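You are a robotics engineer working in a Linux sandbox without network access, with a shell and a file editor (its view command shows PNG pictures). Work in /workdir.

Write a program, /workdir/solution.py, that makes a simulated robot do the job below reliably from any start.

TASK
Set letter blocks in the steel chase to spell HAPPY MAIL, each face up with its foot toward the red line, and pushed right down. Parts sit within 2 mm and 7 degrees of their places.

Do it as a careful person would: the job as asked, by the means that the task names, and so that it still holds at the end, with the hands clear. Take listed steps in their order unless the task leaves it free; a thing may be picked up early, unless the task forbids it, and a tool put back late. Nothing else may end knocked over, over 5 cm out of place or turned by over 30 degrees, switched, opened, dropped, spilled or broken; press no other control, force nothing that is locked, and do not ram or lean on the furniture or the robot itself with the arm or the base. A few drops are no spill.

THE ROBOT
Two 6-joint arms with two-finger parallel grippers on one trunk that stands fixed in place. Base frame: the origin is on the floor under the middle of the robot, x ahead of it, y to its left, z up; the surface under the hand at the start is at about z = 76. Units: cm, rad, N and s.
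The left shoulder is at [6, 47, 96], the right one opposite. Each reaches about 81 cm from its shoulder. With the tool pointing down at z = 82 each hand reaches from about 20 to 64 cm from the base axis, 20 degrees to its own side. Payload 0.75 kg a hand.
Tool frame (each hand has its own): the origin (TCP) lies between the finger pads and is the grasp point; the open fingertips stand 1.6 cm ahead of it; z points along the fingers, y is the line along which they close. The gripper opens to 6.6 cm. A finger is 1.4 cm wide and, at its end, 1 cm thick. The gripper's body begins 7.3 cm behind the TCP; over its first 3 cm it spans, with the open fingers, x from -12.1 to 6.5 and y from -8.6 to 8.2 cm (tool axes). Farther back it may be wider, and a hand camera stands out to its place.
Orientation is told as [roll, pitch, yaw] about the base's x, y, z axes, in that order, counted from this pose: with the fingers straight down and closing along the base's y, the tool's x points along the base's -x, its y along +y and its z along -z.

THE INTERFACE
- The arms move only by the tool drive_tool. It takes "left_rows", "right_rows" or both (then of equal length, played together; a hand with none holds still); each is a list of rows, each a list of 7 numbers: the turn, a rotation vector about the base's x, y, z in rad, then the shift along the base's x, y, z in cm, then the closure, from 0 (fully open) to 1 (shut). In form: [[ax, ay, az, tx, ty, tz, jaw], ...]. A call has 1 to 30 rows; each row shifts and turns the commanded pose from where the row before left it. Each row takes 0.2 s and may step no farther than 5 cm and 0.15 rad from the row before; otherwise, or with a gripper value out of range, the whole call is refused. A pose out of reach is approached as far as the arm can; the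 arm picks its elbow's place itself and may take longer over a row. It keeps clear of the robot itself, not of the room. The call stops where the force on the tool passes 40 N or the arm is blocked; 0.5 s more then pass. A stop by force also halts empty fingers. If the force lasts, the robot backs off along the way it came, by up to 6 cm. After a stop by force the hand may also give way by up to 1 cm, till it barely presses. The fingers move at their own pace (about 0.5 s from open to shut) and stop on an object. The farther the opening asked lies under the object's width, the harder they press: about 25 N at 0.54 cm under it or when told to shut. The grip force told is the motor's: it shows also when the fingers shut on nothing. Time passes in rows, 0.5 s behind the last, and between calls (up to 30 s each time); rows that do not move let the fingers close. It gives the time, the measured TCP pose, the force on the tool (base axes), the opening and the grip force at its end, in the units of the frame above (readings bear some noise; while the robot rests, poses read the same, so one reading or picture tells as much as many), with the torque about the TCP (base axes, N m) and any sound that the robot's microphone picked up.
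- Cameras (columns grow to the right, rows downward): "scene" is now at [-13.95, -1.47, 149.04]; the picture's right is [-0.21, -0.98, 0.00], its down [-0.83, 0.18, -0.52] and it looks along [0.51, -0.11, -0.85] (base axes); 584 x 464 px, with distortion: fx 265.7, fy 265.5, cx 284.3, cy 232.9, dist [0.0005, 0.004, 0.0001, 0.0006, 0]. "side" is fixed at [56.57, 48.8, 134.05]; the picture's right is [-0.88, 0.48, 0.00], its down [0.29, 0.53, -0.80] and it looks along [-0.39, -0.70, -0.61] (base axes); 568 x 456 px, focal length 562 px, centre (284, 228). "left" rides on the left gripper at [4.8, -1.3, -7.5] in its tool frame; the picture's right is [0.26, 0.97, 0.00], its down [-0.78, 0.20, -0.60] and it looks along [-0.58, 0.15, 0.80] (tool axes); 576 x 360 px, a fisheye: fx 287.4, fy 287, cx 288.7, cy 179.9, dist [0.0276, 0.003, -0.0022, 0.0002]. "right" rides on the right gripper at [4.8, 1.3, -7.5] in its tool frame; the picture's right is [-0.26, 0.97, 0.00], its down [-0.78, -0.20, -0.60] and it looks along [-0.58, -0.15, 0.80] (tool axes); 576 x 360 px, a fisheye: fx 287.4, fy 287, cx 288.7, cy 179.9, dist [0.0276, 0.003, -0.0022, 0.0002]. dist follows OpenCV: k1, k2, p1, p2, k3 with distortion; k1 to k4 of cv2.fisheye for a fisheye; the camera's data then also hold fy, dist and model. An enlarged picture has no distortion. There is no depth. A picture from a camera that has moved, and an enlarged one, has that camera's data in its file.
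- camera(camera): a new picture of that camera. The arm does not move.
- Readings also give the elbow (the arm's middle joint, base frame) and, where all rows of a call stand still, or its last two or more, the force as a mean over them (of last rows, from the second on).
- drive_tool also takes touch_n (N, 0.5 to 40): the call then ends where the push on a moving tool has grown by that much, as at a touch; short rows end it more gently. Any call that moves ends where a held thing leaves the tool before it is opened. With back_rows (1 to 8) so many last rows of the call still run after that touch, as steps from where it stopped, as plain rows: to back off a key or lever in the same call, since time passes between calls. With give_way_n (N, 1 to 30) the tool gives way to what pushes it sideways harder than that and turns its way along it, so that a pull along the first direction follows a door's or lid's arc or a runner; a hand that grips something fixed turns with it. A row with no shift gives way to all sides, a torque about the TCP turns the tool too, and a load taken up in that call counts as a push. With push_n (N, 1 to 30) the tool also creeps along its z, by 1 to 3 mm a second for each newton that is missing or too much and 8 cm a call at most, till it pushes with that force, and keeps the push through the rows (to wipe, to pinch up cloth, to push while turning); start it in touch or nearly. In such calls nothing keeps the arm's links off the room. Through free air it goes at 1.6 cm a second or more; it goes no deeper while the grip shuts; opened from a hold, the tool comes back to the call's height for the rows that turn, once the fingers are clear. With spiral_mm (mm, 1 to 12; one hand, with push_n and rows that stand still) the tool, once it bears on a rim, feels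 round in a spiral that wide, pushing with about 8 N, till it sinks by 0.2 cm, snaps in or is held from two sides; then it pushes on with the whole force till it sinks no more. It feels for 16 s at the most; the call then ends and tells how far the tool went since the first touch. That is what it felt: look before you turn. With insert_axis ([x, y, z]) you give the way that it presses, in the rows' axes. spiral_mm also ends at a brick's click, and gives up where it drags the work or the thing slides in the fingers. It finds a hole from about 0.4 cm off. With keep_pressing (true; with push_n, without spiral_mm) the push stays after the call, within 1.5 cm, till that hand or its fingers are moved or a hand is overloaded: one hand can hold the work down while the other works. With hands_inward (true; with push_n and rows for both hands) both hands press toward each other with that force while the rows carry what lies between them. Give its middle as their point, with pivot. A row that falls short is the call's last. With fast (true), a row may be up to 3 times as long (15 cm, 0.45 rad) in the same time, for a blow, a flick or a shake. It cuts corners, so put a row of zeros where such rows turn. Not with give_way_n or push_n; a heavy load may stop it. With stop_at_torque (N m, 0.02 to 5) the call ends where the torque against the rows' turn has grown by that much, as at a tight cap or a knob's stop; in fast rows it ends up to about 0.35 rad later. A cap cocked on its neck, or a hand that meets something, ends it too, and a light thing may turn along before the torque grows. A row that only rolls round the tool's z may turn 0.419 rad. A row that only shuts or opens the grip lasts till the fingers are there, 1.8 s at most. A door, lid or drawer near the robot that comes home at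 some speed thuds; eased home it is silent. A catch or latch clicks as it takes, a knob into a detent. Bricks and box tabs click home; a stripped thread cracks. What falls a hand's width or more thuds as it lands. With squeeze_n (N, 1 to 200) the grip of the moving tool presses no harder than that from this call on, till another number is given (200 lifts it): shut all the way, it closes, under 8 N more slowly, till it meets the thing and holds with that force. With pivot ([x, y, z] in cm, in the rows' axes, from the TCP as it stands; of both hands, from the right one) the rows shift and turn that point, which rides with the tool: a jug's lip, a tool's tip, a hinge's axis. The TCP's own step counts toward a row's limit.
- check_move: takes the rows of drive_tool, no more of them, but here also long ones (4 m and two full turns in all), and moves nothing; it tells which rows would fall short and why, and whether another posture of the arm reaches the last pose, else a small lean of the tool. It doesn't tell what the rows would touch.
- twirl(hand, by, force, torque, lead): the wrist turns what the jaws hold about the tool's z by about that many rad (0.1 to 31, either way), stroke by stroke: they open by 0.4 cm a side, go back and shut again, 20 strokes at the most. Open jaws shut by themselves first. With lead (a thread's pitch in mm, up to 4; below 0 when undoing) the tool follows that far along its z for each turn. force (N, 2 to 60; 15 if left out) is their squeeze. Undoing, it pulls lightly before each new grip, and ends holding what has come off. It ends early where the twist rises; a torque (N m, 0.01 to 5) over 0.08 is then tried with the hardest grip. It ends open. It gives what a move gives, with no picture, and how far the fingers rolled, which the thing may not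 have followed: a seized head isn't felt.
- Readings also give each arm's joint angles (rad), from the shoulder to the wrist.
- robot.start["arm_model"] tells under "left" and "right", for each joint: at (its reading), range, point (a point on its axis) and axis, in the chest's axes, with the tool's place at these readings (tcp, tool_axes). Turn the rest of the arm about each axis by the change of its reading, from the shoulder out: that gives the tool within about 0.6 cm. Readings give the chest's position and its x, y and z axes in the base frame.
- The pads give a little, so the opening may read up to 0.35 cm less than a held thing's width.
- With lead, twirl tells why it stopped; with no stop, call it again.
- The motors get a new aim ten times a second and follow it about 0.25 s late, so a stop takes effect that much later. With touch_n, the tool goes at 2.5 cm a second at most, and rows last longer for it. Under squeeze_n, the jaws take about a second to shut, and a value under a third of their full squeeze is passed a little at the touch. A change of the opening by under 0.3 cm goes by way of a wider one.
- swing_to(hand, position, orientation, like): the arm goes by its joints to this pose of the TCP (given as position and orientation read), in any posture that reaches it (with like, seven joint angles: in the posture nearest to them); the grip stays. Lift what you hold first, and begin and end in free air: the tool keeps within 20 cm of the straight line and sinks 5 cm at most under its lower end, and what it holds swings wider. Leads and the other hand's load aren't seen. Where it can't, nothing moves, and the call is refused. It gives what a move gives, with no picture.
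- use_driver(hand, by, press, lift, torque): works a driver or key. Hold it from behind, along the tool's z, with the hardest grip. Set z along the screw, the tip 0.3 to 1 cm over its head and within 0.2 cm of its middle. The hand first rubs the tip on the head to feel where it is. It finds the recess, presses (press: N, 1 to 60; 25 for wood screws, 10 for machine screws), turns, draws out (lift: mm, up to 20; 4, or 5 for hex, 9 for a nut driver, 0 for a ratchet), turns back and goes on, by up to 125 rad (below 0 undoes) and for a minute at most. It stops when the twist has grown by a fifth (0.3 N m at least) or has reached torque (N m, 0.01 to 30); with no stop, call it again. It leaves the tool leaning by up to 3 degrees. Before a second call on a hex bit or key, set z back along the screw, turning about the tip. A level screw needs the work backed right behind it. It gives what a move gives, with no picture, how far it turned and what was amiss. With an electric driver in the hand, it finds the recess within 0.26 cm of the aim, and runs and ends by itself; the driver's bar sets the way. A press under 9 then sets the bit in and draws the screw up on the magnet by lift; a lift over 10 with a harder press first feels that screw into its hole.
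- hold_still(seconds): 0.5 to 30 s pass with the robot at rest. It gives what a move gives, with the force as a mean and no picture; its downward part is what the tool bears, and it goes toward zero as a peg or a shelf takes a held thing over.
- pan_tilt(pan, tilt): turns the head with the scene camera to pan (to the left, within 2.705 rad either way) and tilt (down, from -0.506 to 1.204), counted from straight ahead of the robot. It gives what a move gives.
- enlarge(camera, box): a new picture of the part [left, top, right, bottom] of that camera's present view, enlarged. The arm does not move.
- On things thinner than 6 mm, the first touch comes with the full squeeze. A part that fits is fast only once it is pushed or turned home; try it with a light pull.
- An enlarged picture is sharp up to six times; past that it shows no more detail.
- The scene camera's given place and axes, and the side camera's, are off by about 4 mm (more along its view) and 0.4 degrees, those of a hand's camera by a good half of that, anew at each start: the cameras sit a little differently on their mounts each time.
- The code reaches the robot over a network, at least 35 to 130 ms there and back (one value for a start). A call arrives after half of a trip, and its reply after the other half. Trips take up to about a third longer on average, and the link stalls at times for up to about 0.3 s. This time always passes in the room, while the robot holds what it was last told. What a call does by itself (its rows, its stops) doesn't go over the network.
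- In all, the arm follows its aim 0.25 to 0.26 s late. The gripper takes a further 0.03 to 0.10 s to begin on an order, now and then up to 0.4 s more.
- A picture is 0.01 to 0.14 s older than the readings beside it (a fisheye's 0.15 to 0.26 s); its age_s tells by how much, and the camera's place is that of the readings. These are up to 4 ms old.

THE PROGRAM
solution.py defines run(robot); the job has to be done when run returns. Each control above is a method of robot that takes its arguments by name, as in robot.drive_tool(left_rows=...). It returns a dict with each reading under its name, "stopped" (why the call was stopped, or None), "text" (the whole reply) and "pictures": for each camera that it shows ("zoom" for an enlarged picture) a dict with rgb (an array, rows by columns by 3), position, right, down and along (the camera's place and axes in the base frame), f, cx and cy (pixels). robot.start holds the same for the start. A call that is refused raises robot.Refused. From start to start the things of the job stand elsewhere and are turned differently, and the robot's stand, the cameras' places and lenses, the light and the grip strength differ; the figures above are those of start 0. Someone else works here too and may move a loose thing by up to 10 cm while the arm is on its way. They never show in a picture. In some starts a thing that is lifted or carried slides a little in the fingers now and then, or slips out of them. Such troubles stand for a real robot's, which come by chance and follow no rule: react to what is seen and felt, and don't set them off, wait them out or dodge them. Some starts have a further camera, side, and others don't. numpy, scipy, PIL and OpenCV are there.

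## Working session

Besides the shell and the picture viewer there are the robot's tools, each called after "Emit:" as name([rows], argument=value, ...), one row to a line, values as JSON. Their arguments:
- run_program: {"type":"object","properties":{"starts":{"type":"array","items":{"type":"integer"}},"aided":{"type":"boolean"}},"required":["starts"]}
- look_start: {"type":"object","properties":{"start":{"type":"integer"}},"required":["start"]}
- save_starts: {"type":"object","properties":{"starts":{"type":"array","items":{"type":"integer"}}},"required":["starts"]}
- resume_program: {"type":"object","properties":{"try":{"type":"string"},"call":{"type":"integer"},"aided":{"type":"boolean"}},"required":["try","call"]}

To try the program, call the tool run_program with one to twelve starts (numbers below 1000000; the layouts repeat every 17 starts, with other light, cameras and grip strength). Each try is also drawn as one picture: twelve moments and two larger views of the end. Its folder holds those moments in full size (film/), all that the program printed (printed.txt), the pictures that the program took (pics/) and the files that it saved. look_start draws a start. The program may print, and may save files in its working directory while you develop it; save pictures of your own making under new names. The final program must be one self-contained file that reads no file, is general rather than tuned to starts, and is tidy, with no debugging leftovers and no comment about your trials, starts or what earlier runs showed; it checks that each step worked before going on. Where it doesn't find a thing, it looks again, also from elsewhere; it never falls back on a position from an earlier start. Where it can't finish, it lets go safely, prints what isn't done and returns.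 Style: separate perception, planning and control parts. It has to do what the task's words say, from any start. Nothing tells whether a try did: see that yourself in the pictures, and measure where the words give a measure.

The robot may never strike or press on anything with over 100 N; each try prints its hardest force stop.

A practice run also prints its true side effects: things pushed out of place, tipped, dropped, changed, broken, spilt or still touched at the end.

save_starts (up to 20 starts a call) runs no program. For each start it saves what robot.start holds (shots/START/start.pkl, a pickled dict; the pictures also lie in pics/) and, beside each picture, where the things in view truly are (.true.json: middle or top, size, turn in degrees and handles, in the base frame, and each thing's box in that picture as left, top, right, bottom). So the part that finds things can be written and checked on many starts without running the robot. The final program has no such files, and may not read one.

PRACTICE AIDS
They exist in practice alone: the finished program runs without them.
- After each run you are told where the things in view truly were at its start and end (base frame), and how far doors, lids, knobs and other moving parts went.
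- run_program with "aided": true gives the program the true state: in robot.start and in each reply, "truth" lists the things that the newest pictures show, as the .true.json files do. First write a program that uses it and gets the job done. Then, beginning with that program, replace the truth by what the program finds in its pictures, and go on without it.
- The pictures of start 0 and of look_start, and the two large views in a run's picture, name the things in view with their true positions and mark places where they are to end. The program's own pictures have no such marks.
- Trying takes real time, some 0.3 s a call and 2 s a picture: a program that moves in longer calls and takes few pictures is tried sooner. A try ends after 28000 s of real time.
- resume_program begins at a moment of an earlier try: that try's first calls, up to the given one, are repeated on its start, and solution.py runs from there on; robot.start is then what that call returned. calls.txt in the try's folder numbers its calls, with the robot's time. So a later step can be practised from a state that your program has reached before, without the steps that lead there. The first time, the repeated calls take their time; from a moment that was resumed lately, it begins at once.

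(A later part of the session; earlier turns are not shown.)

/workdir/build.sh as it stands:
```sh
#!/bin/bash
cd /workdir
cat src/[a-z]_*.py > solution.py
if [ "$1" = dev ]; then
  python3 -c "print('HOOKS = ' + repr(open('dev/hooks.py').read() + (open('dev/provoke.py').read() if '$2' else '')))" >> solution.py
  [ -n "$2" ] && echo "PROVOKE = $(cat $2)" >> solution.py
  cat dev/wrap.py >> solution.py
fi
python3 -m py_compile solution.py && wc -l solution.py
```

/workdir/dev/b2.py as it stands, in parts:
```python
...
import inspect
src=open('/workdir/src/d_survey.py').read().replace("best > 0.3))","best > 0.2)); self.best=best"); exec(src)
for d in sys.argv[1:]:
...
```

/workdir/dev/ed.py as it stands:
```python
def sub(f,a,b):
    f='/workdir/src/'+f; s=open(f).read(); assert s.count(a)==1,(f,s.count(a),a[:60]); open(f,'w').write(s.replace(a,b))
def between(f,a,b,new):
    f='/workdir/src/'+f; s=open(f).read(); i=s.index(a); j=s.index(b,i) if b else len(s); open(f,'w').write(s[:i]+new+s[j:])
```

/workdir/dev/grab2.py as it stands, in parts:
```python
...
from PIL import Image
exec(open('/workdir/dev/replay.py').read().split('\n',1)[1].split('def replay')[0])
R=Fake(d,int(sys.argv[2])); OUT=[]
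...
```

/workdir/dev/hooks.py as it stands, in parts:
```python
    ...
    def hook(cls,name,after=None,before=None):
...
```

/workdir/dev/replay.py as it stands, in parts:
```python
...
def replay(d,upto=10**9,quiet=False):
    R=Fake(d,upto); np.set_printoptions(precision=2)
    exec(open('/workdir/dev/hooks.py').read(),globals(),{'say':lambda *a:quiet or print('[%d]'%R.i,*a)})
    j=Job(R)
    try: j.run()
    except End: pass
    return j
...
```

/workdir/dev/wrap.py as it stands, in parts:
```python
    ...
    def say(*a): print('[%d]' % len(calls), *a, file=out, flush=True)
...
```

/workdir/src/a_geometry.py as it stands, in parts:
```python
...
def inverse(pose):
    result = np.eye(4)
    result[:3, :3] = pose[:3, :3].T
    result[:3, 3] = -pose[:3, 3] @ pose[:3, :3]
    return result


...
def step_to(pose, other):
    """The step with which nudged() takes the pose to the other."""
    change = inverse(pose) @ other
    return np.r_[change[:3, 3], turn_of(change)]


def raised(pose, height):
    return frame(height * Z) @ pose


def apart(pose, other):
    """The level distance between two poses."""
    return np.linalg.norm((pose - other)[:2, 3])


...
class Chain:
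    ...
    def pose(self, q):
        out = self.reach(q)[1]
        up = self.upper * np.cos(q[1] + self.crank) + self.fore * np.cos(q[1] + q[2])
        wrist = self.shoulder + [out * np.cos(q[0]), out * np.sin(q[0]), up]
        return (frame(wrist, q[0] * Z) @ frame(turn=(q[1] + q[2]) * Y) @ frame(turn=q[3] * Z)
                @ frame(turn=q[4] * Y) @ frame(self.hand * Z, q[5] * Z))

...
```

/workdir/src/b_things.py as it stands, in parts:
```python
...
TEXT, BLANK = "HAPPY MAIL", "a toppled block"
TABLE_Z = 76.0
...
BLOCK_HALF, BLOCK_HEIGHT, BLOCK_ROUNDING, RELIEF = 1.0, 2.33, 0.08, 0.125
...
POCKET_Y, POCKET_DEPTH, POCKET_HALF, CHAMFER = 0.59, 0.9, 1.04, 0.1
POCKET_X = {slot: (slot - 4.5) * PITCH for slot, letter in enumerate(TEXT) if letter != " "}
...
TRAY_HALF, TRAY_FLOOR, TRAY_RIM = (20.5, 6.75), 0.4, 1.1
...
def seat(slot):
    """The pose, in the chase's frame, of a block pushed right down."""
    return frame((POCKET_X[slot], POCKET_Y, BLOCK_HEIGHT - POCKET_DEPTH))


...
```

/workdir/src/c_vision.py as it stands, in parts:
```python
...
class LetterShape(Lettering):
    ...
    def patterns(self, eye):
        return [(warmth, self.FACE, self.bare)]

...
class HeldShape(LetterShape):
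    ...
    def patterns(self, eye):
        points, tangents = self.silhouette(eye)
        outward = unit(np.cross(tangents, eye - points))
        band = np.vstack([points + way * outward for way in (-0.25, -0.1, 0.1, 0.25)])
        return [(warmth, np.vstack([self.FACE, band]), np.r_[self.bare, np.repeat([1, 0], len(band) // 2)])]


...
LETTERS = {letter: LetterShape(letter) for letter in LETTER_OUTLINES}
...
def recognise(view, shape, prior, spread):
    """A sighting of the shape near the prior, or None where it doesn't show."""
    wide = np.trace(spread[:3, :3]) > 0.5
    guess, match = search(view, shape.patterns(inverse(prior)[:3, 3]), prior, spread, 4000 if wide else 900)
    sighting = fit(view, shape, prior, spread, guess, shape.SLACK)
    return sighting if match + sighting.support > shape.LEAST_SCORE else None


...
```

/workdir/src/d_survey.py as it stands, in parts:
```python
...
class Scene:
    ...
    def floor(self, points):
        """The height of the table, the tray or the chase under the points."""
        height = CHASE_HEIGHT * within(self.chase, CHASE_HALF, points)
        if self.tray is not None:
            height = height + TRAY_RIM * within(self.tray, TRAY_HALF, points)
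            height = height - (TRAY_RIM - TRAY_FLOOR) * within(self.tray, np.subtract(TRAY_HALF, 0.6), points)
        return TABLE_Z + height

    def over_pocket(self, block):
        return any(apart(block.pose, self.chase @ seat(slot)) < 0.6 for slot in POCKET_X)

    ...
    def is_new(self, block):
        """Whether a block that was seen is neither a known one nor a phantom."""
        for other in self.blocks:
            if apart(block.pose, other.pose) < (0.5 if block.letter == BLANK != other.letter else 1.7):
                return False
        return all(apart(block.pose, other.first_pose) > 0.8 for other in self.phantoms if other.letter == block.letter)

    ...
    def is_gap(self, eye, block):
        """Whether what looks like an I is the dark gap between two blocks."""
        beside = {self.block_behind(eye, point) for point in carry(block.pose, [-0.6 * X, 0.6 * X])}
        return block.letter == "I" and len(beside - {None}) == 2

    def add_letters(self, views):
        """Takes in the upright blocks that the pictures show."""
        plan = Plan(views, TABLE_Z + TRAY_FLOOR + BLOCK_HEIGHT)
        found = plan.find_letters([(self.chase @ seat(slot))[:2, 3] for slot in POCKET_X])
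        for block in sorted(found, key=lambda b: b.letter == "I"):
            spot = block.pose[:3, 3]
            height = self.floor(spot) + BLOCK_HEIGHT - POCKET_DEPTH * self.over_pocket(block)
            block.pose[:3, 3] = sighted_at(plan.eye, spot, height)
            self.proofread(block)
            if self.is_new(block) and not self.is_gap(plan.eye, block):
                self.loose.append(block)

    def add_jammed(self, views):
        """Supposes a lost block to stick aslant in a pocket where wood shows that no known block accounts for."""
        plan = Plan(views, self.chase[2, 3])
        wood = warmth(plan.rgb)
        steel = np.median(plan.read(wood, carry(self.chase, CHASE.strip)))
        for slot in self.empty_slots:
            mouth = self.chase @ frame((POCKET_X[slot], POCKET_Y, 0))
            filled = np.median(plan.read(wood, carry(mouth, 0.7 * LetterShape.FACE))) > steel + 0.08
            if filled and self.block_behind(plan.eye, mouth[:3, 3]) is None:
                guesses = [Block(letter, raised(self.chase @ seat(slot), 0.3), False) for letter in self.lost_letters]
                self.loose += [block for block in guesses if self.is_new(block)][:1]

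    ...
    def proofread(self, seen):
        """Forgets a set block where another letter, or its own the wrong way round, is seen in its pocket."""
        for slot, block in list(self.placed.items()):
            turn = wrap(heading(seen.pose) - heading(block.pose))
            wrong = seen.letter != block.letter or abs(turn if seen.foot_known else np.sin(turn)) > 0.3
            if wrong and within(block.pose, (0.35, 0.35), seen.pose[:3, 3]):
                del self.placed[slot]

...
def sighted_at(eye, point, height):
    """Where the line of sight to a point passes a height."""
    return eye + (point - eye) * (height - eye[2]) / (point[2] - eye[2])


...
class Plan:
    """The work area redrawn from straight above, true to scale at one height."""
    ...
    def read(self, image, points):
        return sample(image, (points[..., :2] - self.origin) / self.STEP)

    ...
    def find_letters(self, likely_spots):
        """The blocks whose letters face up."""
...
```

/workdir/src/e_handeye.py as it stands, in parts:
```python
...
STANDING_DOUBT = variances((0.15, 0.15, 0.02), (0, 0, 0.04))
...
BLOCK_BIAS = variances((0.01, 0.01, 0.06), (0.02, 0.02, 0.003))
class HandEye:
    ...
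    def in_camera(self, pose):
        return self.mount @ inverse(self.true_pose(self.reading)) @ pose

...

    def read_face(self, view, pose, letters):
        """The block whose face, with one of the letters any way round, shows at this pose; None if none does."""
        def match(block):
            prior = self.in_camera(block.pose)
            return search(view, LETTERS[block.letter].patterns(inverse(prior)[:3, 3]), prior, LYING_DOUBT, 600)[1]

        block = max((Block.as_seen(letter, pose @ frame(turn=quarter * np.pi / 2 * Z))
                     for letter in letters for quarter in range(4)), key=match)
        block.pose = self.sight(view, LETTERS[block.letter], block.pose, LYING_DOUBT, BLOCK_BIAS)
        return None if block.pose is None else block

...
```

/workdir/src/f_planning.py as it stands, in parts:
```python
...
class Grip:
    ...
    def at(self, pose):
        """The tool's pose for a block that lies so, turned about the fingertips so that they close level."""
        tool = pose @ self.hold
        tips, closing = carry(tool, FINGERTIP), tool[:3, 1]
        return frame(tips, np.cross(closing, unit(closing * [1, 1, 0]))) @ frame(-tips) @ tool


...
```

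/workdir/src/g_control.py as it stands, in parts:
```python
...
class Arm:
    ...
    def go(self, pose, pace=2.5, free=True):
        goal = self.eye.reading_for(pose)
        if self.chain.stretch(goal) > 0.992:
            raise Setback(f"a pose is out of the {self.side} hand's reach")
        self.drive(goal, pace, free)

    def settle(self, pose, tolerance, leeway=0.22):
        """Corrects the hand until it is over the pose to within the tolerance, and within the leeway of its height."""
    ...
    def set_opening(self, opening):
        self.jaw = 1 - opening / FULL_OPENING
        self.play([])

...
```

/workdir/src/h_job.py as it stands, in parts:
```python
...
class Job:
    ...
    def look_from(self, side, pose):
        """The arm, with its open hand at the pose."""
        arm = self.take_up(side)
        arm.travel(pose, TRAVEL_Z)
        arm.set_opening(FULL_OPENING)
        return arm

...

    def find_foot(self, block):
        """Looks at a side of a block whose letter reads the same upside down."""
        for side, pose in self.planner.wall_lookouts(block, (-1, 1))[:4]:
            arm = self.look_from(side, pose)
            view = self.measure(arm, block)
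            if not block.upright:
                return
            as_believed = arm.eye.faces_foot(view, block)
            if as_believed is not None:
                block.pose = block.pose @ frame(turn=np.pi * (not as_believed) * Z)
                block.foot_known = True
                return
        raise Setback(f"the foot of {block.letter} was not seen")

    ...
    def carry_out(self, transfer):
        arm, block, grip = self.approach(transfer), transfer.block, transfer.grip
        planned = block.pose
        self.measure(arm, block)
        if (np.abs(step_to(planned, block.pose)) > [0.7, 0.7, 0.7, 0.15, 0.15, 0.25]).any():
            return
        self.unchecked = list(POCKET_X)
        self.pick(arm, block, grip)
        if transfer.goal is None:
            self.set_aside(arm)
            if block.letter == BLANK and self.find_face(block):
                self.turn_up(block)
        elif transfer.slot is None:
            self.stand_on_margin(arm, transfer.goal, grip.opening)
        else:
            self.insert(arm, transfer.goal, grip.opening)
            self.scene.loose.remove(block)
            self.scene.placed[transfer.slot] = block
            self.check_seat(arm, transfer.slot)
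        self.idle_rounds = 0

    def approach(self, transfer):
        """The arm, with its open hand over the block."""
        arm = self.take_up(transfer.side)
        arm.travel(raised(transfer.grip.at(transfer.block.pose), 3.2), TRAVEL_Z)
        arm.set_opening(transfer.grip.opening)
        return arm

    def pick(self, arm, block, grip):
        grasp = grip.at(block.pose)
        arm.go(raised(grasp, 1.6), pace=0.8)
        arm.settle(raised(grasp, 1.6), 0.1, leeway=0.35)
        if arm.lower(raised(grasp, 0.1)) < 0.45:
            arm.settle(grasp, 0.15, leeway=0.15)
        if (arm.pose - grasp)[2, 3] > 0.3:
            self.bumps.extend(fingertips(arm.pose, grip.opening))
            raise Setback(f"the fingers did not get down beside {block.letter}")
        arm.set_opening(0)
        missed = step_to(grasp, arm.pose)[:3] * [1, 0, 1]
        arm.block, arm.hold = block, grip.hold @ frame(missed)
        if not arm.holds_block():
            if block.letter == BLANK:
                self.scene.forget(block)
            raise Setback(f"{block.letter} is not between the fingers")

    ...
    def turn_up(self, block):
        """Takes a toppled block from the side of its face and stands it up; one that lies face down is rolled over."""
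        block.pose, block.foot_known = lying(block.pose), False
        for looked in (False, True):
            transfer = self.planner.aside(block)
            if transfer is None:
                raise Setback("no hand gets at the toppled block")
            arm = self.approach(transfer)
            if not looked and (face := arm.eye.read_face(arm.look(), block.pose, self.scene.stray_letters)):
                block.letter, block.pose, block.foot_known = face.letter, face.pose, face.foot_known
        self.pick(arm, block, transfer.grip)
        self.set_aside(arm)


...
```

View /workdir/pics/ev213.png

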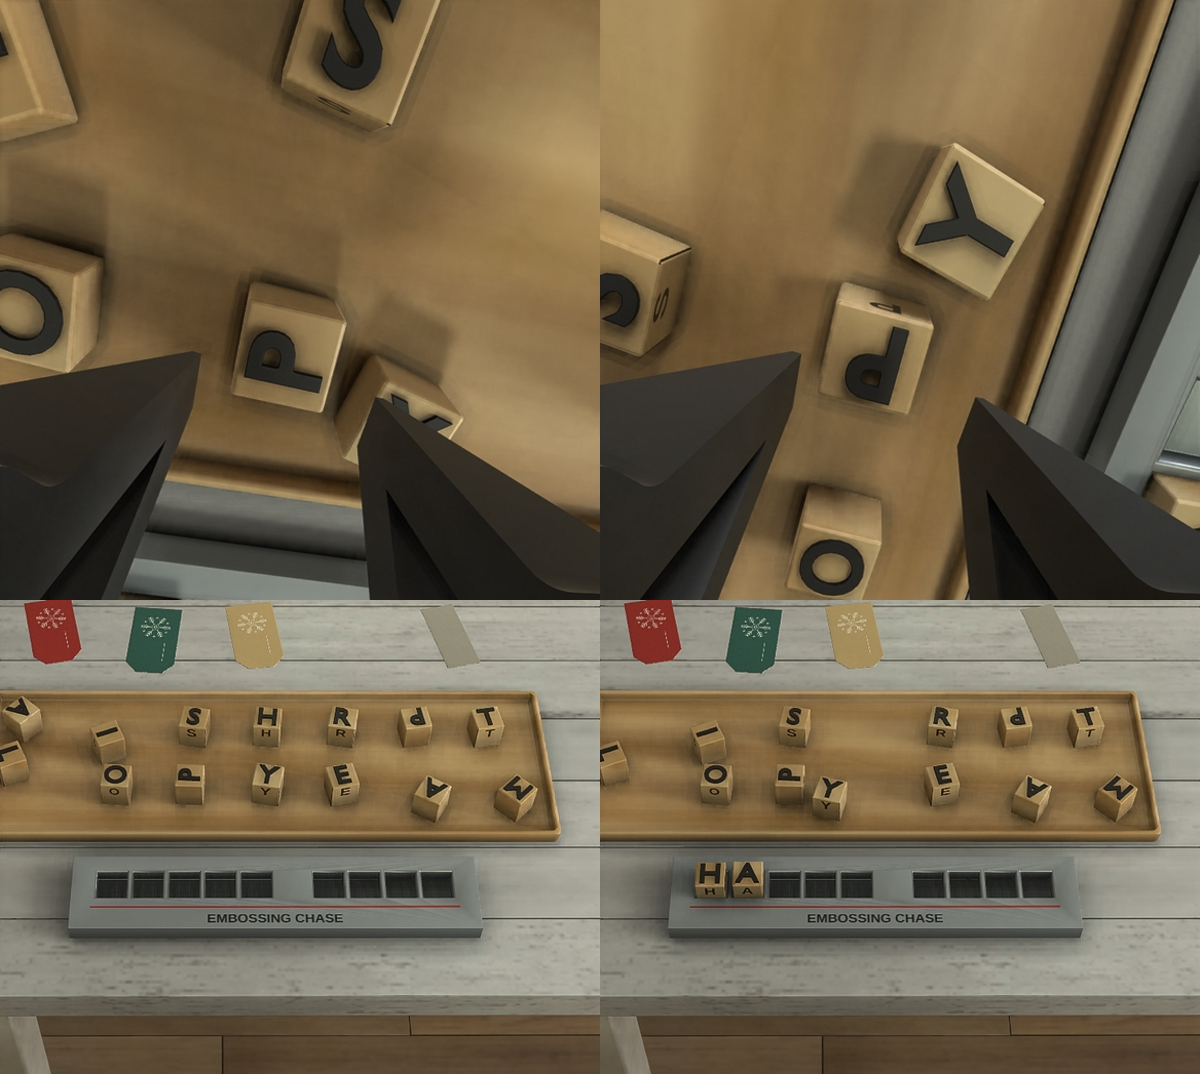

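```bash
cd /workdir && cat dev/replay.py && cat dev/ed.py && cat dev/hooks.py && cat dev/wrap.py && grep -n -B12 -A4 "did not get down" runs/022_start202/diag.txt | cut -c1-200
```

```text
exec(open('/workdir/dev/lib.py').read())
FITS=[]
class End(BaseException): pass
class Fake:
    class Refused(Exception): pass
    def __init__(s,d,upto=10**9):
        s.d=d; s.start,s.calls=pickle.load(open(d+'/log.pkl','rb')); s.i=0; s.upto=upto; s.files=sorted([f for f in glob.glob(d+'/pics/*.png') if '/000_' not in f],key=lambda f:int(os.path.basename(f).split('_')[0])); s.fill(s.start,0)
    def fill(s,r,i):
        for k,p in r['pictures'].items(): p['rgb']=np.array(Image.open(s.files.pop(0) if i else f'{s.d}/pics/000_{k}.png').convert('RGB'))
        return r
    def __getattr__(s,name):
        def call(**kw):
            if s.i>=min(len(s.calls),s.upto): raise End
            n,k,r=s.calls[s.i]; s.i+=1
            if n!=name: print('diverged at',s.i,n,name); raise End
            return s.fill(dict(r,pictures={a:dict(b) for a,b in r['pictures'].items()}),s.i)
        return call
def replay(d,upto=10**9,quiet=False):
    R=Fake(d,upto); np.set_printoptions(precision=2)
    exec(open('/workdir/dev/hooks.py').read(),globals(),{'say':lambda *a:quiet or print('[%d]'%R.i,*a)})
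    j=Job(R)
    try: j.run()
    except End: pass
    return j
def show_fits(F,cols=3,sc=1):
    ims=[];last=None
    for v,s,p,r in F:
        if v.tag==last: items.append((s,r.pose)); ims[-1]=overlay(v,items)
        else: items=[(s,r.pose)]; ims.append(overlay(v,items))
        last=v.tag
    sheet(ims,cols,sc=sc)
if __name__=='__main__':
    j=replay(sys.argv[1],int(sys.argv[2]) if len(sys.argv)>2 else 10**9,quiet=True); show_fits(FITS[-int(sys.argv[3]) if len(sys.argv)>3 else -9:])
def sub(f,a,b):
    f='/workdir/src/'+f; s=open(f).read(); assert s.count(a)==1,(f,s.count(a),a[:60]); open(f,'w').write(s.replace(a,b))
def between(f,a,b,new):
    f='/workdir/src/'+f; s=open(f).read(); i=s.index(a); j=s.index(b,i) if b else len(s); open(f,'w').write(s[:i]+new+s[j:])
def install(say):
    import sys
    G=globals(); G['sys']=sys; G['print']=(lambda p:lambda *a,**k:(p(*a,**k),k or say('PRINT',*a)))(print)
    def hook(cls,name,after=None,before=None):
        f=getattr(cls,name) if cls else G[name]
        def g(*a,**k):
            b=before(*a,**k) if before else None
            r=f(*a,**k)
            if after: after(r,b,*a,**k)
            return r
        if cls: setattr(cls,name,g)
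        else: G[name]=g
    mm=lambda s:np.r_[s[:3]*10,np.degrees(s[3:])]
    last={}
    hook(None,'search',lambda r,b,*a,**k:last.update(match=r[1]))
    def fitted(r,b,view,shape,prior,spread,*a):
        n=[k for k,v in LETTERS.items() if np.array_equal(v.outline,getattr(shape,'outline',0))] or [type(shape).__name__[:5]]
        say('   fit',n[0],'match %.2f sup %.2f'%(last['match'],r.support),'d',mm(step_to(prior,r.pose)),'sd',mm(np.sqrt(np.diag(spread))))
        if 'FITS' in G:
            import copy; v=copy.copy(view); v.clear=view.clear.astype(np.uint8); v.rgb=last.setdefault(id(view),(view.rgb.astype(np.uint8),view))[0]; view.tag=v.tag=getattr(view,'tag',len(FITS)); last.pop(id(view)); FITS.append((v,shape,prior,r))
    hook(None,'fit',fitted)
    hook(Job,'carry_out',before=lambda j,t:say('TRANSFER',t.block.letter.replace(BLANK,'?'),t.side,t.grip,t.slot,'%.1f'%t.cost,t.block.pose[:3,3]))
    hook(Job,'survey',lambda r,b,j:say('SURVEY chase',j.scene.chase[:3,3],'placed',{s:b.letter for s,b in j.scene.placed.items()},'loose',''.join(b.letter.replace(BLANK,'?') for b in j.scene.loose)))
    hook(Job,'calibrate',lambda r,b,j,a:say('CALIB',a.side,a.eye.errors*np.r_[[57.3]*6,1e3,1e3,[1]*6,[57.3]*3]))
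    hook(HandEye,'faces_foot',lambda r,b,*a:say('  foot as believed',r))
    hook(HandEye,'measure_hold',lambda r,b,e,v,l,h:r is not None and say('  hold change',mm(step_to(inverse(h),inverse(r)))))
    hook(HandEye,'sight',lambda r,b,e,v,s,p,*a:r is not None and s is not CHASE and say('  block moved',mm(step_to(p,r))))
    def went(r,b,a,pose,*x,**k):
        n=a.pose; say('    go',a.side[0],pose[:3,3],'off mm',(n-pose)[:3,3]*10,'deg',np.degrees(turn_of(n@inverse(pose))),'' if k.get('free',True) else 'CONTACT')
    hook(Arm,'go',went)
    hook(Arm,'settle',lambda r,b,a,p,*x,**k:say('  settled',(a.pose-p)[:3,3]*10))
    def checked(r,b,j,a):
        h=inverse(j.scene.chase)@a.held; c=carry(h,-BLOCK_HEIGHT*Z); say('  HELD',a.block.letter,"foot mm",np.array([(c[0]%PITCH-PITCH/2),c[1]-POCKET_Y,c[2]])*10,'tilt %.1f'%np.degrees(tilt(h)),'depth %.2f'%-carry(a.hold,FINGERTIP)[2])
    hook(Job,'check_hold',checked)
    hook(Job,'survey',before=lambda *a:say('survey...'))
    hook(Job,'set_aside',before=lambda j,a:say('ASIDE',a.block.letter))
    hook(Job,'inspect',before=lambda j,s:say('INSPECT',s))
    hook(Job,'check_seat',lambda r,b,j,a,s:say('  SEAT',s,a.side[0],mm(step_to(j.scene.chase@seat(s),b.pose))),lambda j,a,s:j.scene.placed[s])
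    hook(HandEye,'read_face',lambda r,b,e,v,p,l:say('  FACE',r and r.letter,'at',p[:3,3],p[:3,2]))
    hook(Plan,'find_blanks',lambda r,b,p,*a:say('  BLANKS',[(x[:2,3],int(np.degrees(heading(x)))) for x in r]))
    hook(Job,'turn_up',before=lambda j,b:say('TURNUP',b.pose[:3,3]))
    hook(Job,'find_face',before=lambda j,b:say('EXAMINE',b.pose[:3,3]))
    hook(Job,'search',before=lambda j:say('SEARCH',j.scene.lost_letters))
    hook(Arm,'set_opening',lambda r,b,a,o:say('  opening',o,a.opening))
install(say)


# ---- development wrapper ----
_run = run
def run(robot):
    import pickle, time, traceback
    np.set_printoptions(precision=2, suppress=True, linewidth=220)
    calls = []; out = open('diag.txt', 'w')
    def say(*a): print('[%d]' % len(calls), *a, file=out, flush=True)
    def strip(r):
        r = dict(r); r['pictures'] = {k: {a: b for a, b in p.items() if a != 'rgb'} for k, p in r.get('pictures', {}).items()}; return r
    class Proxy:
        Refused = robot.Refused; start = robot.start
        def __getattr__(self, name):
            def call(**kw):
                r = getattr(robot, name)(**kw); calls.append((name, kw, strip(r)))
                if r.get('stopped'): say('STOP', r['stopped'], r['text'][:200])
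                return r
            return call
    exec(HOOKS, globals(), {'say': say})
    try: _run(Proxy())
    except Exception: traceback.print_exc(); say(traceback.format_exc())
    finally: pickle.dump((strip(robot.start), calls), open('log.pkl', 'wb'))
71-[56]     go l [29.8   0.   84.43] off mm [-0.66  0.95 -3.76] deg [0.34 0.29 0.14] 
72-[57]    fit Chase match 0.97 sup 0.92 d [ 0.22  1.2   0.68 -1.26  0.15  0.13] sd [1.12 1.33 1.55 1.66 0.69 0.37]
73-[57] CALIB left [-1.2   0.6  -1.08  3.47 -2.18 -0.65  0.02 -0.07 -0.43 -0.79 -0.09  0.03 -0.05  0.05  0.   -0.02  0.06]
74-[57] TRANSFER A left Grip(quarter=2, lean=np.float64(0.12217304763960307), depth=1.05, opening=3.0) 1 0.5 [47.2   7.   78.73]
75-[58]     go l [47.37  7.47 83.23] off mm [-1.2  -0.94 -1.21] deg [0.05 0.16 0.19] 
76-[59]     go l [47.37  7.47 82.51] off mm [ 0.29  0.05 -0.12] deg [-0.01 -0.04 -0.01] 
77-[60]   opening 3.0 3.0
78-[61]    fit A match 0.97 sup 0.97 d [-0.91  0.75  0.46 -0.45 -0.35 -1.59] sd [3.26 2.74 1.7  1.32 1.31 2.34]
79-[61]   block moved [-0.38  0.36  0.01  0.    0.   -1.51]
80-[62]     go l [47.43  7.49 80.91] off mm [-0.27 -0.6  -0.73] deg [-0.1   0.11 -0.03] 
81-[62]   settled [-0.27 -0.6  -0.73]
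82-[63]     go l [47.43  7.49 79.41] off mm [ 3.57 -0.5   7.65] deg [-0.43 -0.72 -0.09] CONTACT
83:[63] PRINT Looking again: the fingers did not get down beside A
84-[66] survey...
85-[71] SURVEY chase [29.8  -9.62 77.43] placed {0: 'H'} loose OTAYLEMPAPRSI
86-[71] TRANSFER A left Grip(quarter=2, lean=np.float64(0.0), depth=1.05, opening=3.6) 1 0.6 [44.24  6.76 78.73]
87-[72]     go l [44.35  7.09 83.23] off mm [-0.09  0.11 -0.18] deg [-0.19  0.09  0.01] 
```

```bash
cd /workdir && cat dev/lib.py | head -30; cat > dev/nb.py <<'E'
exec(open('/workdir/dev/replay.py').read().split("if __name__")[0])
import copy,time
m=Job.measure
def measure(j,arm,block):
    v=m(j,arm,block); w=copy.copy(v); w.pose=arm.pose@inverse(arm.eye.mount)
    s=copy.deepcopy(j.scene); n=len(s.loose); t=time.time()
    plan=Plan([w],TABLE_Z+TRAY_FLOOR+BLOCK_HEIGHT)
    f=plan.find_letters(np.empty((0,2)))
    s.add_letters([w])
    print(j.robot.i,block.letter,'seen',[(b.letter,round(min(apart(b.pose,o.pose) for o in j.scene.blocks),2)) for b in f],'NEW' if len(s.loose)>n else '',[(b.letter,b.pose[:3,3].round(1)) for b in s.loose[n:]],'LOST' if len(s.placed)!=len(j.scene.placed) else '','%.1fs'%(time.time()-t),flush=True)
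    return v
Job.measure=measure
replay(sys.argv[1],quiet=True)
E
(timeout 500 python3 dev/nb.py runs/022_start201 > /tmp/a.txt 2>&1 & timeout 500 python3 dev/nb.py runs/022_start202 > /tmp/b.txt 2>&1; wait); cut -c1-170 /tmp/a.txt /tmp/b.txt
```

```text
import sys,json,glob,pickle,time,os
from PIL import Image
for f in sorted(glob.glob('/workdir/src/[a-z]_*.py')): exec(compile(open(f).read(),f,'exec'))
np.set_printoptions(precision=3,suppress=True,linewidth=200)
def loadpic(f):
    d=json.load(open(f[:-4]+'.json')); d['rgb']=np.array(Image.open(f).convert('RGB')); return d
def sheet(ims,cols,name='/workdir/pics/a.png',sc=1):
    ims=[Image.fromarray(p if p.dtype==np.uint8 else np.clip(p,0,255).astype(np.uint8)).convert('RGB') for p in ims]
    ims=[i.resize((int(i.size[0]*sc),int(i.size[1]*sc)),Image.LANCZOS) for i in ims]
    w=max(i.size[0] for i in ims); h=max(i.size[1] for i in ims)
    W=Image.new('RGB',(w*cols,h*((len(ims)+cols-1)//cols)))
    for j,i in enumerate(ims): W.paste(i,((j%cols)*w,(j//cols)*h))
    W.save(name)
def overlay(view,items,gamma=.7,mask=True):
    im=(255*(view.rgb/255.)**gamma).astype(np.uint8).copy()
    if mask:
        e=cv2.morphologyEx(view.clear,cv2.MORPH_GRADIENT,np.ones((2,2)))>0; im[e]=(80,80,255)
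    for shape,pose in items:
        P,T,C=shape.edges(inverse(pose)[:3,3]); u=view.project(carry(pose,P))
        for (x,y),c in zip(np.round(u).astype(int),C):
            if 0<=x<im.shape[1]-1 and 0<=y<im.shape[0]-1: im[y:y+2,x:x+2]=(0,255,0) if c.any() else (255,255,0)
    return im
def crop(view,items,centre,half=100,sc=4,gamma=.6):
    x0,y0=(np.array(centre)-half).astype(int); M=np.array([[sc,0,-x0*sc],[0,sc,-y0*sc]],float)
    im=cv2.warpAffine((255*(view.rgb/255.)**gamma).astype(np.uint8),M,(2*half*sc,)*2,flags=cv2.INTER_CUBIC)
    for shape,pose,col in items:
        P,T,C=shape.edges(inverse(pose)[:3,3]); u=(view.project(carry(pose,P))-[x0,y0])*sc
        for x,y in np.round(u).astype(int): cv2.circle(im,(int(x),int(y)),1,col,-1)
    return im
def asview(d):
17 H seen [('H', np.float64(0.05)), ('S', np.float64(0.09)), ('P', np.float64(0.0)), ('I', np.float64(4.43))] NEW [('I', array([48.8, -7.9, 79.4]))]  4.5s
21 H seen [('S', np.float64(0.08)), ('H', np.float64(0.07)), ('Y', np.float64(0.08))]  []  2.5s
56 A seen [('I', np.float64(0.08)), ('A', np.float64(0.06))]  []  2.4s
85 P seen [('O', np.float64(0.16)), ('P', np.float64(0.1)), ('I', np.float64(2.36))] NEW [('I', array([37.3, -3.8, 78.7]))]  3.3s
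121 P seen [('P', np.float64(0.08)), ('A', np.float64(0.06)), ('E', np.float64(0.04))]  []  2.9s
150 Y seen [('E', np.float64(0.04)), ('I', np.float64(3.78)), ('Y', np.float64(0.03))] NEW [('I', array([ 36.3, -12.2,  79.4]))]  2.9s
175 M seen [('M', np.float64(0.2))]  []  2.3s
201 A seen [('A', np.float64(0.05)), ('I', np.float64(3.99)), ('I', np.float64(1.49))] NEW [('I', array([ 35.8, -21. ,  79.4]))]  2.0s
225 I seen [('O', np.float64(0.04)), ('I', np.float64(0.08)), ('I', np.float64(4.51)), ('S', np.float64(0.11))] NEW [('I', array([36.6,  6.4, 79.4]))]  2.7s
231 I seen [('I', np.float64(0.11))]  []  2.2s
Looking again: L is not where it was
281 L seen [('L', np.float64(0.04)), ('I', np.float64(4.09))] NEW [('I', array([49.2,  4.6, 79.4]))]  2.5s
304 L seen [('A', np.float64(0.05)), ('H', np.float64(0.08)), ('L', np.float64(0.36))]  []  3.0s
17 H seen [('Y', np.float64(0.13)), ('H', np.float64(0.09)), ('I', np.float64(2.64)), ('E', np.float64(0.16))] NEW [('I', array([ 42.1, -14.7,  78.7]))]  5.7s
21 H seen [('R', np.float64(0.04)), ('H', np.float64(0.02)), ('Y', np.float64(0.0))]  []  2.6s
61 A seen [('A', np.float64(0.02)), ('I', np.float64(0.13))]  []  2.1s
Looking again: the fingers did not get down beside A
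75 A seen [('A', np.float64(0.03)), ('I', np.float64(0.08))]  []  2.3s
104 P seen [('P', np.float64(0.1)), ('T', np.float64(0.09))]  []  3.3s
128 P seen [('P', np.float64(0.01)), ('O', np.float64(0.0))]  []  2.6s
152 Y seen [('Y', np.float64(0.02)), ('I', np.float64(4.17)), ('E', np.float64(0.04))] NEW [('I', array([ 36.2, -12.4,  79.4]))]  1.8s
176 M seen [('M', np.float64(0.24))]  []  2.4s
199 A seen [('A', np.float64(0.05)), ('I', np.float64(4.07)), ('I', np.float64(3.61))] NEW [('I', array([ 35.9, -18.6,  79.4])), ('I', array([ 35.9, -20.5,  79.4]))]  2.6
232 I seen [('O', np.float64(0.04)), ('I', np.float64(0.16)), ('I', np.float64(2.05))] NEW [('I', array([47. ,  3.1, 78.7]))]  2.7s
239 I seen [('I', np.float64(0.06))]  []  1.8s
265 L seen [('L', np.float64(0.03))]  []  1.6s
285 L seen [('H', np.float64(0.08)), ('A', np.float64(0.06)), ('L', np.float64(0.35))]  []  3.0s
```

```bash
cd /workdir && cat > dev/nb.py <<'E'
exec(open('/workdir/dev/replay.py').read().split("if __name__")[0])
import copy,time
m=Job.measure; _s,_f=search,fit
def measure(j,arm,block):
    v=m(j,arm,block); w=copy.copy(v); w.pose=arm.pose@inverse(arm.eye.mount)
    plan=Plan([w],block.pose[2,3])
    for b in plan.find_letters(np.empty((0,2))):
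        d=min(apart(b.pose,o.pose) for o in j.scene.blocks)
        if apart(b.pose,block.pose)<.6: continue
        prior=inverse(w.pose)@b.pose; sh=LETTERS[b.letter]
        g,mt=_s(w,sh.patterns(inverse(prior)[:3,3]),prior,STANDING_DOUBT+BLOCK_BIAS,900); s=_f(w,sh,prior,STANDING_DOUBT+BLOCK_BIAS,g,.1)
        print('FALSE' if d>.7 else 'true ',b.letter,'dist %.1f match %.2f sup %.2f sum %.2f like %.2f'%(apart(b.pose,block.pose),mt,s.support,mt+s.support,s.likeness),flush=True)
    return v
Job.measure=measure
replay(sys.argv[1],quiet=True)
E
(for n in 200 201 203; do timeout 180 python3 dev/nb.py runs/022_start$n; done > /tmp/a.txt 2>&1 & for n in 202 204 205; do timeout 180 python3 dev/nb.py runs/022_start$n; done > /tmp/b.txt 2>&1; wait); grep -h FALSE /tmp/a.txt /tmp/b.txt | sort -k10,10nr | head -14; grep -hc FALSE /tmp/a.txt /tmp/b.txt; grep -h ^true /tmp/a.txt /tmp/b.txt | sort -k10,10n | head -10;  grep -hc ^true /tmp/a.txt /tmp/b.txt
```

```text
FALSE I dist 9.5 match 0.92 sup 0.64 sum 1.56 like 0.24
FALSE I dist 9.6 match 0.62 sup 0.72 sum 1.34 like 0.16
FALSE I dist 4.8 match 0.74 sup 0.53 sum 1.27 like 0.22
FALSE I dist 4.6 match 0.41 sup 0.82 sum 1.23 like 0.12
FALSE I dist 4.5 match 0.63 sup 0.44 sum 1.06 like 0.16
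FALSE I dist 4.1 match 0.59 sup 0.42 sum 1.01 like 0.19
FALSE I dist 5.1 match 0.51 sup 0.47 sum 0.97 like 0.14
FALSE I dist 4.8 match 0.43 sup 0.47 sum 0.90 like 0.17
FALSE I dist 4.3 match 0.40 sup 0.42 sum 0.82 like 0.15
FALSE I dist 4.4 match 0.40 sup 0.42 sum 0.82 like 0.14
FALSE I dist 4.0 match 0.37 sup 0.42 sum 0.79 like 0.14
FALSE I dist 2.0 match 0.32 sup 0.46 sum 0.78 like 0.13
FALSE I dist 3.7 match 0.36 sup 0.42 sum 0.78 like 0.15
FALSE I dist 3.6 match 0.35 sup 0.42 sum 0.77 like 0.13
13
19
true  H dist 2.6 match 0.92 sup 0.60 sum 1.52 like 0.30
true  P dist 5.3 match 0.93 sup 0.63 sum 1.56 like 0.34
true  P dist 5.2 match 0.92 sup 0.65 sum 1.57 like 0.30
true  P dist 3.4 match 0.92 sup 0.66 sum 1.58 like 0.32
true  P dist 3.7 match 0.92 sup 0.66 sum 1.58 like 0.26
true  A dist 5.1 match 0.94 sup 0.65 sum 1.59 like 0.42
true  P dist 2.6 match 0.93 sup 0.68 sum 1.60 like 0.31
true  P dist 2.7 match 0.93 sup 0.69 sum 1.62 like 0.34
true  S dist 5.0 match 0.97 sup 0.70 sum 1.67 like 0.44
true  A dist 5.5 match 0.93 sup 0.76 sum 1.69 like 0.34
29
43
```

```bash
cd /workdir && python3 - <<'E'
exec(open('dev/ed.py').read())
between('d_survey.py','    def add_letters(self, views):','    def add_jammed(self, views):','''    def read_letters(self, views):
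        """The upright blocks that the pictures show, each at the height of what it stands on."""
        plan = Plan(views, TABLE_Z + TRAY_FLOOR + BLOCK_HEIGHT)
        found = plan.find_letters([(self.chase @ seat(slot))[:2, 3] for slot in POCKET_X])
        for block in found:
            spot = block.pose[:3, 3]
            height = self.floor(spot) + BLOCK_HEIGHT - POCKET_DEPTH * self.over_pocket(block)
            block.pose[:3, 3] = sighted_at(plan.eye, spot, height)
        return found

    def add_letters(self, views):
        """Takes in the upright blocks that the pictures show."""
        for block in sorted(self.read_letters(views), key=lambda b: b.letter == "I"):
            self.proofread(block)
            if self.is_new(block) and not self.is_gap(views[0].pose[:3, 3], block):
                self.loose.append(block)

''')
sub('e_handeye.py','''    def read_face(self, view, pose, letters):''','''    def find_newcomers(self, view, scene, block):
        """The upright blocks that stand beside a block and aren't known."""
        view.pose = inverse(self.in_camera(np.eye(4)))
        beside = [b for b in scene.read_letters([view]) if apart(b.pose, block.pose) < 4.5 and scene.is_new(b)]
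        return [b for b in beside
                if recognise(view, LETTERS[b.letter], self.in_camera(b.pose), STANDING_DOUBT + BLOCK_BIAS)]

    def read_face(self, view, pose, letters):''')
sub('h_job.py','''    def find_foot(self, block):''','''    def disturbed(self, arm, block):
        """Whether a block, or what stands beside it, is found otherwise than was planned for."""
        planned = block.pose
        newcomers = arm.eye.find_newcomers(self.measure(arm, block), self.scene, block)
        self.scene.loose += newcomers
        return bool(newcomers) or (np.abs(step_to(planned, block.pose)) > [0.7, 0.7, 0.7, 0.15, 0.15, 0.25]).any()

    def find_foot(self, block):''')
sub('h_job.py','''        planned = block.pose
        self.measure(arm, block)
        if (np.abs(step_to(planned, block.pose)) > [0.7, 0.7, 0.7, 0.15, 0.15, 0.25]).any():
            return
''','''        if self.disturbed(arm, block):
            return
        self.poise(arm, block, grip)
        if block.letter != BLANK and block.upright and self.disturbed(arm, block):
            return
''')
between('h_job.py','''        """The arm, with its open hand over the block."""''','''        arm.settle(raised(grasp, 1.6), 0.1''','''        """The arm, with its open hand over the block."""
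        return self.look_from(transfer.side, raised(transfer.grip.at(transfer.block.pose), 3.2))

    @staticmethod
    def poise(arm, block, grip):
        """Narrows the fingers and brings their tips to just over the block."""
        arm.set_opening(grip.opening)
        arm.go(raised(grip.at(block.pose), 1.6), pace=0.8)

    def pick(self, arm, block, grip):
        grasp = grip.at(block.pose)
''')
sub('h_job.py','''        self.pick(arm, block, transfer.grip)
''','''        self.poise(arm, block, transfer.grip)
        self.pick(arm, block, transfer.grip)
''')
E
cat >> dev/hooks.py <<'E'
E
python3 - <<'E'
s=open('/workdir/dev/hooks.py').read()
s=s.replace("    hook(Job,'turn_up'","    hook(HandEye,'find_newcomers',lambda r,b,*a:r and say('PRINT NEWCOMER',[(x.letter,x.pose[:3,3]) for x in r]))\n    hook(Job,'disturbed',lambda r,b,j,a,k:r and say('PRINT DISTURBED',k.letter))\n    hook(Job,'turn_up'")
open('/workdir/dev/hooks.py','w').write(s)
E
./build.sh dev; awk 'length>120' src/*; diff keep/src022/h_job.py src/h_job.py | head -70
```

```text
1866 solution.py
150a151,157
>     def disturbed(self, arm, block):
>         """Whether a block, or what stands beside it, is found otherwise than was planned for."""
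>         planned = block.pose
>         newcomers = arm.eye.find_newcomers(self.measure(arm, block), self.scene, block)
>         self.scene.loose += newcomers
>         return bool(newcomers) or (np.abs(step_to(planned, block.pose)) > [0.7, 0.7, 0.7, 0.15, 0.15, 0.25]).any()
> 
224,226c231,234
<         planned = block.pose
<         self.measure(arm, block)
<         if (np.abs(step_to(planned, block.pose)) > [0.7, 0.7, 0.7, 0.15, 0.15, 0.25]).any():
---
>         if self.disturbed(arm, block):
>             return
>         self.poise(arm, block, grip)
>         if block.letter != BLANK and block.upright and self.disturbed(arm, block):
245,248c253,259
<         arm = self.take_up(transfer.side)
<         arm.travel(raised(transfer.grip.at(transfer.block.pose), 3.2), TRAVEL_Z)
<         arm.set_opening(transfer.grip.opening)
<         return arm
---
>         return self.look_from(transfer.side, raised(transfer.grip.at(transfer.block.pose), 3.2))
> 
>     @staticmethod
>     def poise(arm, block, grip):
>         """Narrows the fingers and brings their tips to just over the block."""
>         arm.set_opening(grip.opening)
>         arm.go(raised(grip.at(block.pose), 1.6), pace=0.8)
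252d262
<         arm.go(raised(grasp, 1.6), pace=0.8)
341a352
>         self.poise(arm, block, transfer.grip)
```

Emit:
run_program(starts=[202,213,210,214])

```text
start 202: the program ran to its end; ended at 655 s after 408 calls; force stops 0; side effects: none; picture: runs/024_start202/film.png
truly, at the start (base frame, cm): letter h block middle [42.9, -10.8, 77.6], turned 78.0 degrees; letter a block middle [38.9, -19.9, 77.6], turned 174.0 degrees; letter p block middle [36.6, -2.2, 77.6], turned -85.0 degrees; letter p block middle [44.3, -19.9, 77.6], turned 99.0 degrees; letter y block middle [38.9, -9.0, 77.6], turned -101.0 degrees; letter m block middle [30.3, -28.8, 77.2], turned -102.0 degrees; letter a block middle [46.6, 7.7, 77.6], turned -111.0 degrees; letter i block middle [45.2, 2.2, 77.6], turned 19.0 degrees; letter l block middle [37.3, 8.8, 77.6], turned 33.0 degrees; letter o block middle [38.9, 1.8, 77.6], turned -95.0 degrees; letter s block middle [44.3, -3.7, 77.6], turned -101.0 degrees; gift tag middle [55.0, 8.0, 76.0], turned 12.0 degrees; letter e block middle [38.9, -14.2, 77.6], turned -78.0 degrees; letter t block middle [44.3, -25.1, 77.6], turned -81.0 degrees; gift tag middle [54.0, 0.0, 76.0], turned -5.0 degrees; letter r block middle [44.3, -14.6, 77.6], turned -100.0 degrees
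truly, at the end (base frame, cm): letter h block middle [29.8, 2.1, 77.7], turned -90.0 degrees; letter a block middle [29.8, -15.1, 77.7], turned -90.0 degrees; letter p block middle [29.8, -2.9, 77.7], turned -90.0 degrees; letter p block middle [29.8, -5.3, 77.7], turned -90.0 degrees; letter y block middle [29.8, -7.7, 77.7], turned -90.0 degrees; letter m block middle [29.8, -12.6, 77.7], turned -90.0 degrees; letter a block middle [29.8, -0.5, 77.7], turned -90.0 degrees; letter i block middle [29.8, -17.5, 77.7], turned -90.0 degrees; letter l block middle [29.8, -20.0, 77.7], turned -90.0 degrees; letter t block middle [44.3, -25.1, 77.6], turned -81.0 degrees; black card strip middle [57.3, -37.5, 76.0]; patterned paper strip middle [59.8, -45.2, 76.1]; letter e block middle [38.9, -14.2, 77.6], turned -78.0 degrees; card scrap middle [54.5, -23.5, 76.0], turned -76.0 degrees; letter r block middle [44.3, -14.6, 77.6], turned -100.0 degrees; steel chase middle [29.2, -9.0, 76.7], turned -90.0 degrees
Looking again: H is not where it was
HAPPY MAIL is set.

start 213: the program ran to its end; ended at 656 s after 424 calls; force stops 0; side effects: none; picture: runs/024_start213/film.png
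truly, at the start (base frame, cm): letter h block middle [48.7, -3.7, 77.6], turned -96.0 degrees; letter a block middle [42.0, -15.2, 77.6], turned 59.0 degrees; letter p block middle [43.3, 1.9, 77.6], turned -3.0 degrees; letter p block middle [48.7, -14.6, 77.6], turned 99.0 degrees; letter y block middle [43.3, -3.7, 77.6], turned -101.0 degrees; letter m block middle [42.1, -21.2, 77.6], turned 45.0 degrees; letter a block middle [49.4, 14.3, 77.6], turned 137.0 degrees; letter i block middle [47.2, 7.9, 77.6], turned -157.0 degrees; letter l block middle [45.2, 14.8, 77.6], turned -156.0 degrees; steel chase middle [34.2, -4.0, 76.7], turned -90.0 degrees; letter e block middle [43.3, -8.9, 77.6], turned -78.0 degrees; letter o block middle [43.3, 7.1, 77.6], turned -95.0 degrees; letter r block middle [48.7, -9.3, 77.6], turned -101.0 degrees; type tray middle [46.0, -3.7, 76.5], turned -90.0 degrees; letter t block middle [48.7, -19.8, 77.6], turned -81.0 degrees; letter s block middle [48.7, 1.6, 77.6], turned -101.0 degrees
truly, at the end (base frame, cm): letter h block middle [34.8, 7.0, 77.7], turned -90.0 degrees; letter a block middle [34.8, -10.2, 77.7], turned -90.0 degrees; letter p block middle [34.8, 2.1, 77.7], turned -90.0 degrees; letter p block middle [34.8, -0.3, 77.7], turned -90.0 degrees; letter y block middle [34.8, -2.8, 77.7], turned -90.0 degrees; letter m block middle [34.8, -7.7, 77.7], turned -90.0 degrees; letter a block middle [34.8, 4.5, 77.7], turned -90.0 degrees; letter i block middle [34.8, -12.6, 77.7], turned -90.0 degrees; letter l block middle [34.8, -15.0, 77.7], turned -90.0 degrees; letter t block middle [48.7, -19.8, 77.6], turned -81.0 degrees; black card strip middle [62.3, -32.5, 76.0]; patterned paper strip middle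 [64.8, -40.2, 76.1]
HAPPY MAIL is set.

start 210: the program ran to its end; ended at 666 s after 419 calls; force stops 0; side effects: none; picture: runs/024_start210/film.png
truly, at the start (base frame, cm): letter h block middle [43.5, -10.7, 77.6], turned 31.0 degrees; letter a block middle [39.1, -19.8, 77.6], turned 174.0 degrees; letter p block middle [39.0, -1.9, 77.6], turned -3.0 degrees; letter p block middle [44.5, -19.8, 77.6], turned 99.0 degrees; letter y block middle [39.1, -8.9, 77.6], turned -101.0 degrees; letter m block middle [33.7, -31.8, 77.2], turned 98.0 degrees; letter a block middle [46.8, 5.2, 77.6], turned 170.0 degrees; letter i block middle [47.1, 1.5, 77.6], turned -180.0 degrees; letter l block middle [39.1, 9.6, 77.6], turned -131.0 degrees; letter e block middle [39.1, -14.1, 77.6], turned -78.0 degrees; letter t block middle [44.5, -25.0, 77.6], turned -80.0 degrees; letter r block middle [44.5, -14.5, 77.6], turned -100.0 degrees; steel chase middle [29.2, -9.0, 76.7], turned -90.0 degrees; letter o block middle [39.1, 1.9, 77.6], turned -95.0 degrees; type tray middle [41.8, -8.9, 76.5], turned -90.0 degrees; letter s block middle [44.5, -3.6, 77.6], turned -100.0 degrees
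truly, at the end (base frame, cm): letter h block middle [29.8, 2.1, 77.7], turned -90.0 degrees; letter a block middle [29.8, -15.1, 77.7], turned -90.0 degrees; letter p block middle [29.8, -5.3, 77.7], turned -90.0 degrees; letter p block middle [29.8, -2.8, 77.7], turned -90.0 degrees; letter y block middle [29.8, -7.8, 77.7], turned -90.0 degrees; letter m block middle [29.8, -12.7, 77.7], turned -90.0 degrees; letter a block middle [29.8, -0.5, 77.7], turned -90.0 degrees; letter i block middle [29.8, -17.5, 77.7], turned -90.0 degrees; letter l block middle [29.8, -20.0, 77.7], turned -90.0 degrees; letter t block middle [44.5, -25.0, 77.6], turned -80.0 degrees; black card strip middle [57.3, -37.5, 76.0]; patterned paper strip middle [59.8, -45.2, 76.1]; letter e block middle [39.1, -14.1, 77.6], turned -78.0 degrees; card scrap middle [54.5, -23.5, 76.0], turned -76.0 degrees; letter r block middle [44.5, -14.5, 77.6], turned -100.0 degrees; steel chase middle [29.2, -9.0, 76.7], turned -90.0 degrees
HAPPY MAIL is set.

start 214: the program ran to its end; ended at 847 s after 502 calls; force stops 0; side effects: none; picture: runs/024_start214/film.png
truly, at the start (base frame, cm): letter h block middle [49.3, -4.0, 77.6], turned -95.0 degrees; letter a block middle [41.7, -16.0, 77.6], turned -21.0 degrees; letter p block middle [43.9, 1.6, 77.6], turned -3.0 degrees; letter p block middle [49.3, -14.9, 77.6], turned 99.0 degrees; letter y block middle [44.3, -2.3, 77.6], turned 75.0 degrees; letter m block middle [36.5, -22.0, 77.2], turned 96.0 degrees; letter a block middle [47.5, 10.3, 77.6], turned -18.0 degrees; letter i block middle [49.3, 6.8, 77.6], turned -90.0 degrees; letter l block middle [42.4, 12.6, 77.6], turned 155.0 degrees; steel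 chase middle [34.2, -4.0, 76.7], turned -90.0 degrees; letter e block middle [43.9, -9.2, 77.6], turned -78.0 degrees; letter r block middle [49.3, -9.6, 77.6], turned -100.0 degrees; letter o block middle [43.9, 6.8, 77.6], turned -95.0 degrees; letter t block middle [49.3, -20.1, 77.6], turned -81.0 degrees; type tray middle [46.6, -4.0, 76.5], turned -90.0 degrees; letter s block middle [49.3, 1.3, 77.6], turned -101.0 degrees
truly, at the end (base frame, cm): letter h block middle [34.8, 7.0, 77.7], turned -90.0 degrees; letter a block middle [34.8, -10.1, 77.7], turned -90.0 degrees; letter p block middle [34.8, 2.1, 77.7], turned -90.0 degrees; letter p block middle [34.8, -0.3, 77.7], turned -90.0 degrees; letter y block middle [34.8, -2.8, 77.7], turned -90.0 degrees; letter m block middle [34.8, -7.6, 77.7], turned -90.0 degrees; letter a block middle [34.8, 4.5, 77.7], turned -90.0 degrees; letter i block middle [34.8, -12.6, 77.7], turned -90.0 degrees; letter l block middle [34.8, -15.0, 77.7], turned -90.0 degrees; letter t block middle [49.3, -20.1, 77.6], turned -81.0 degrees; black card strip middle [62.3, -32.5, 76.0]; patterned paper strip middle [64.9, -40.2, 76.1]
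Looking again: I is not where it was
HAPPY MAIL is set.
```

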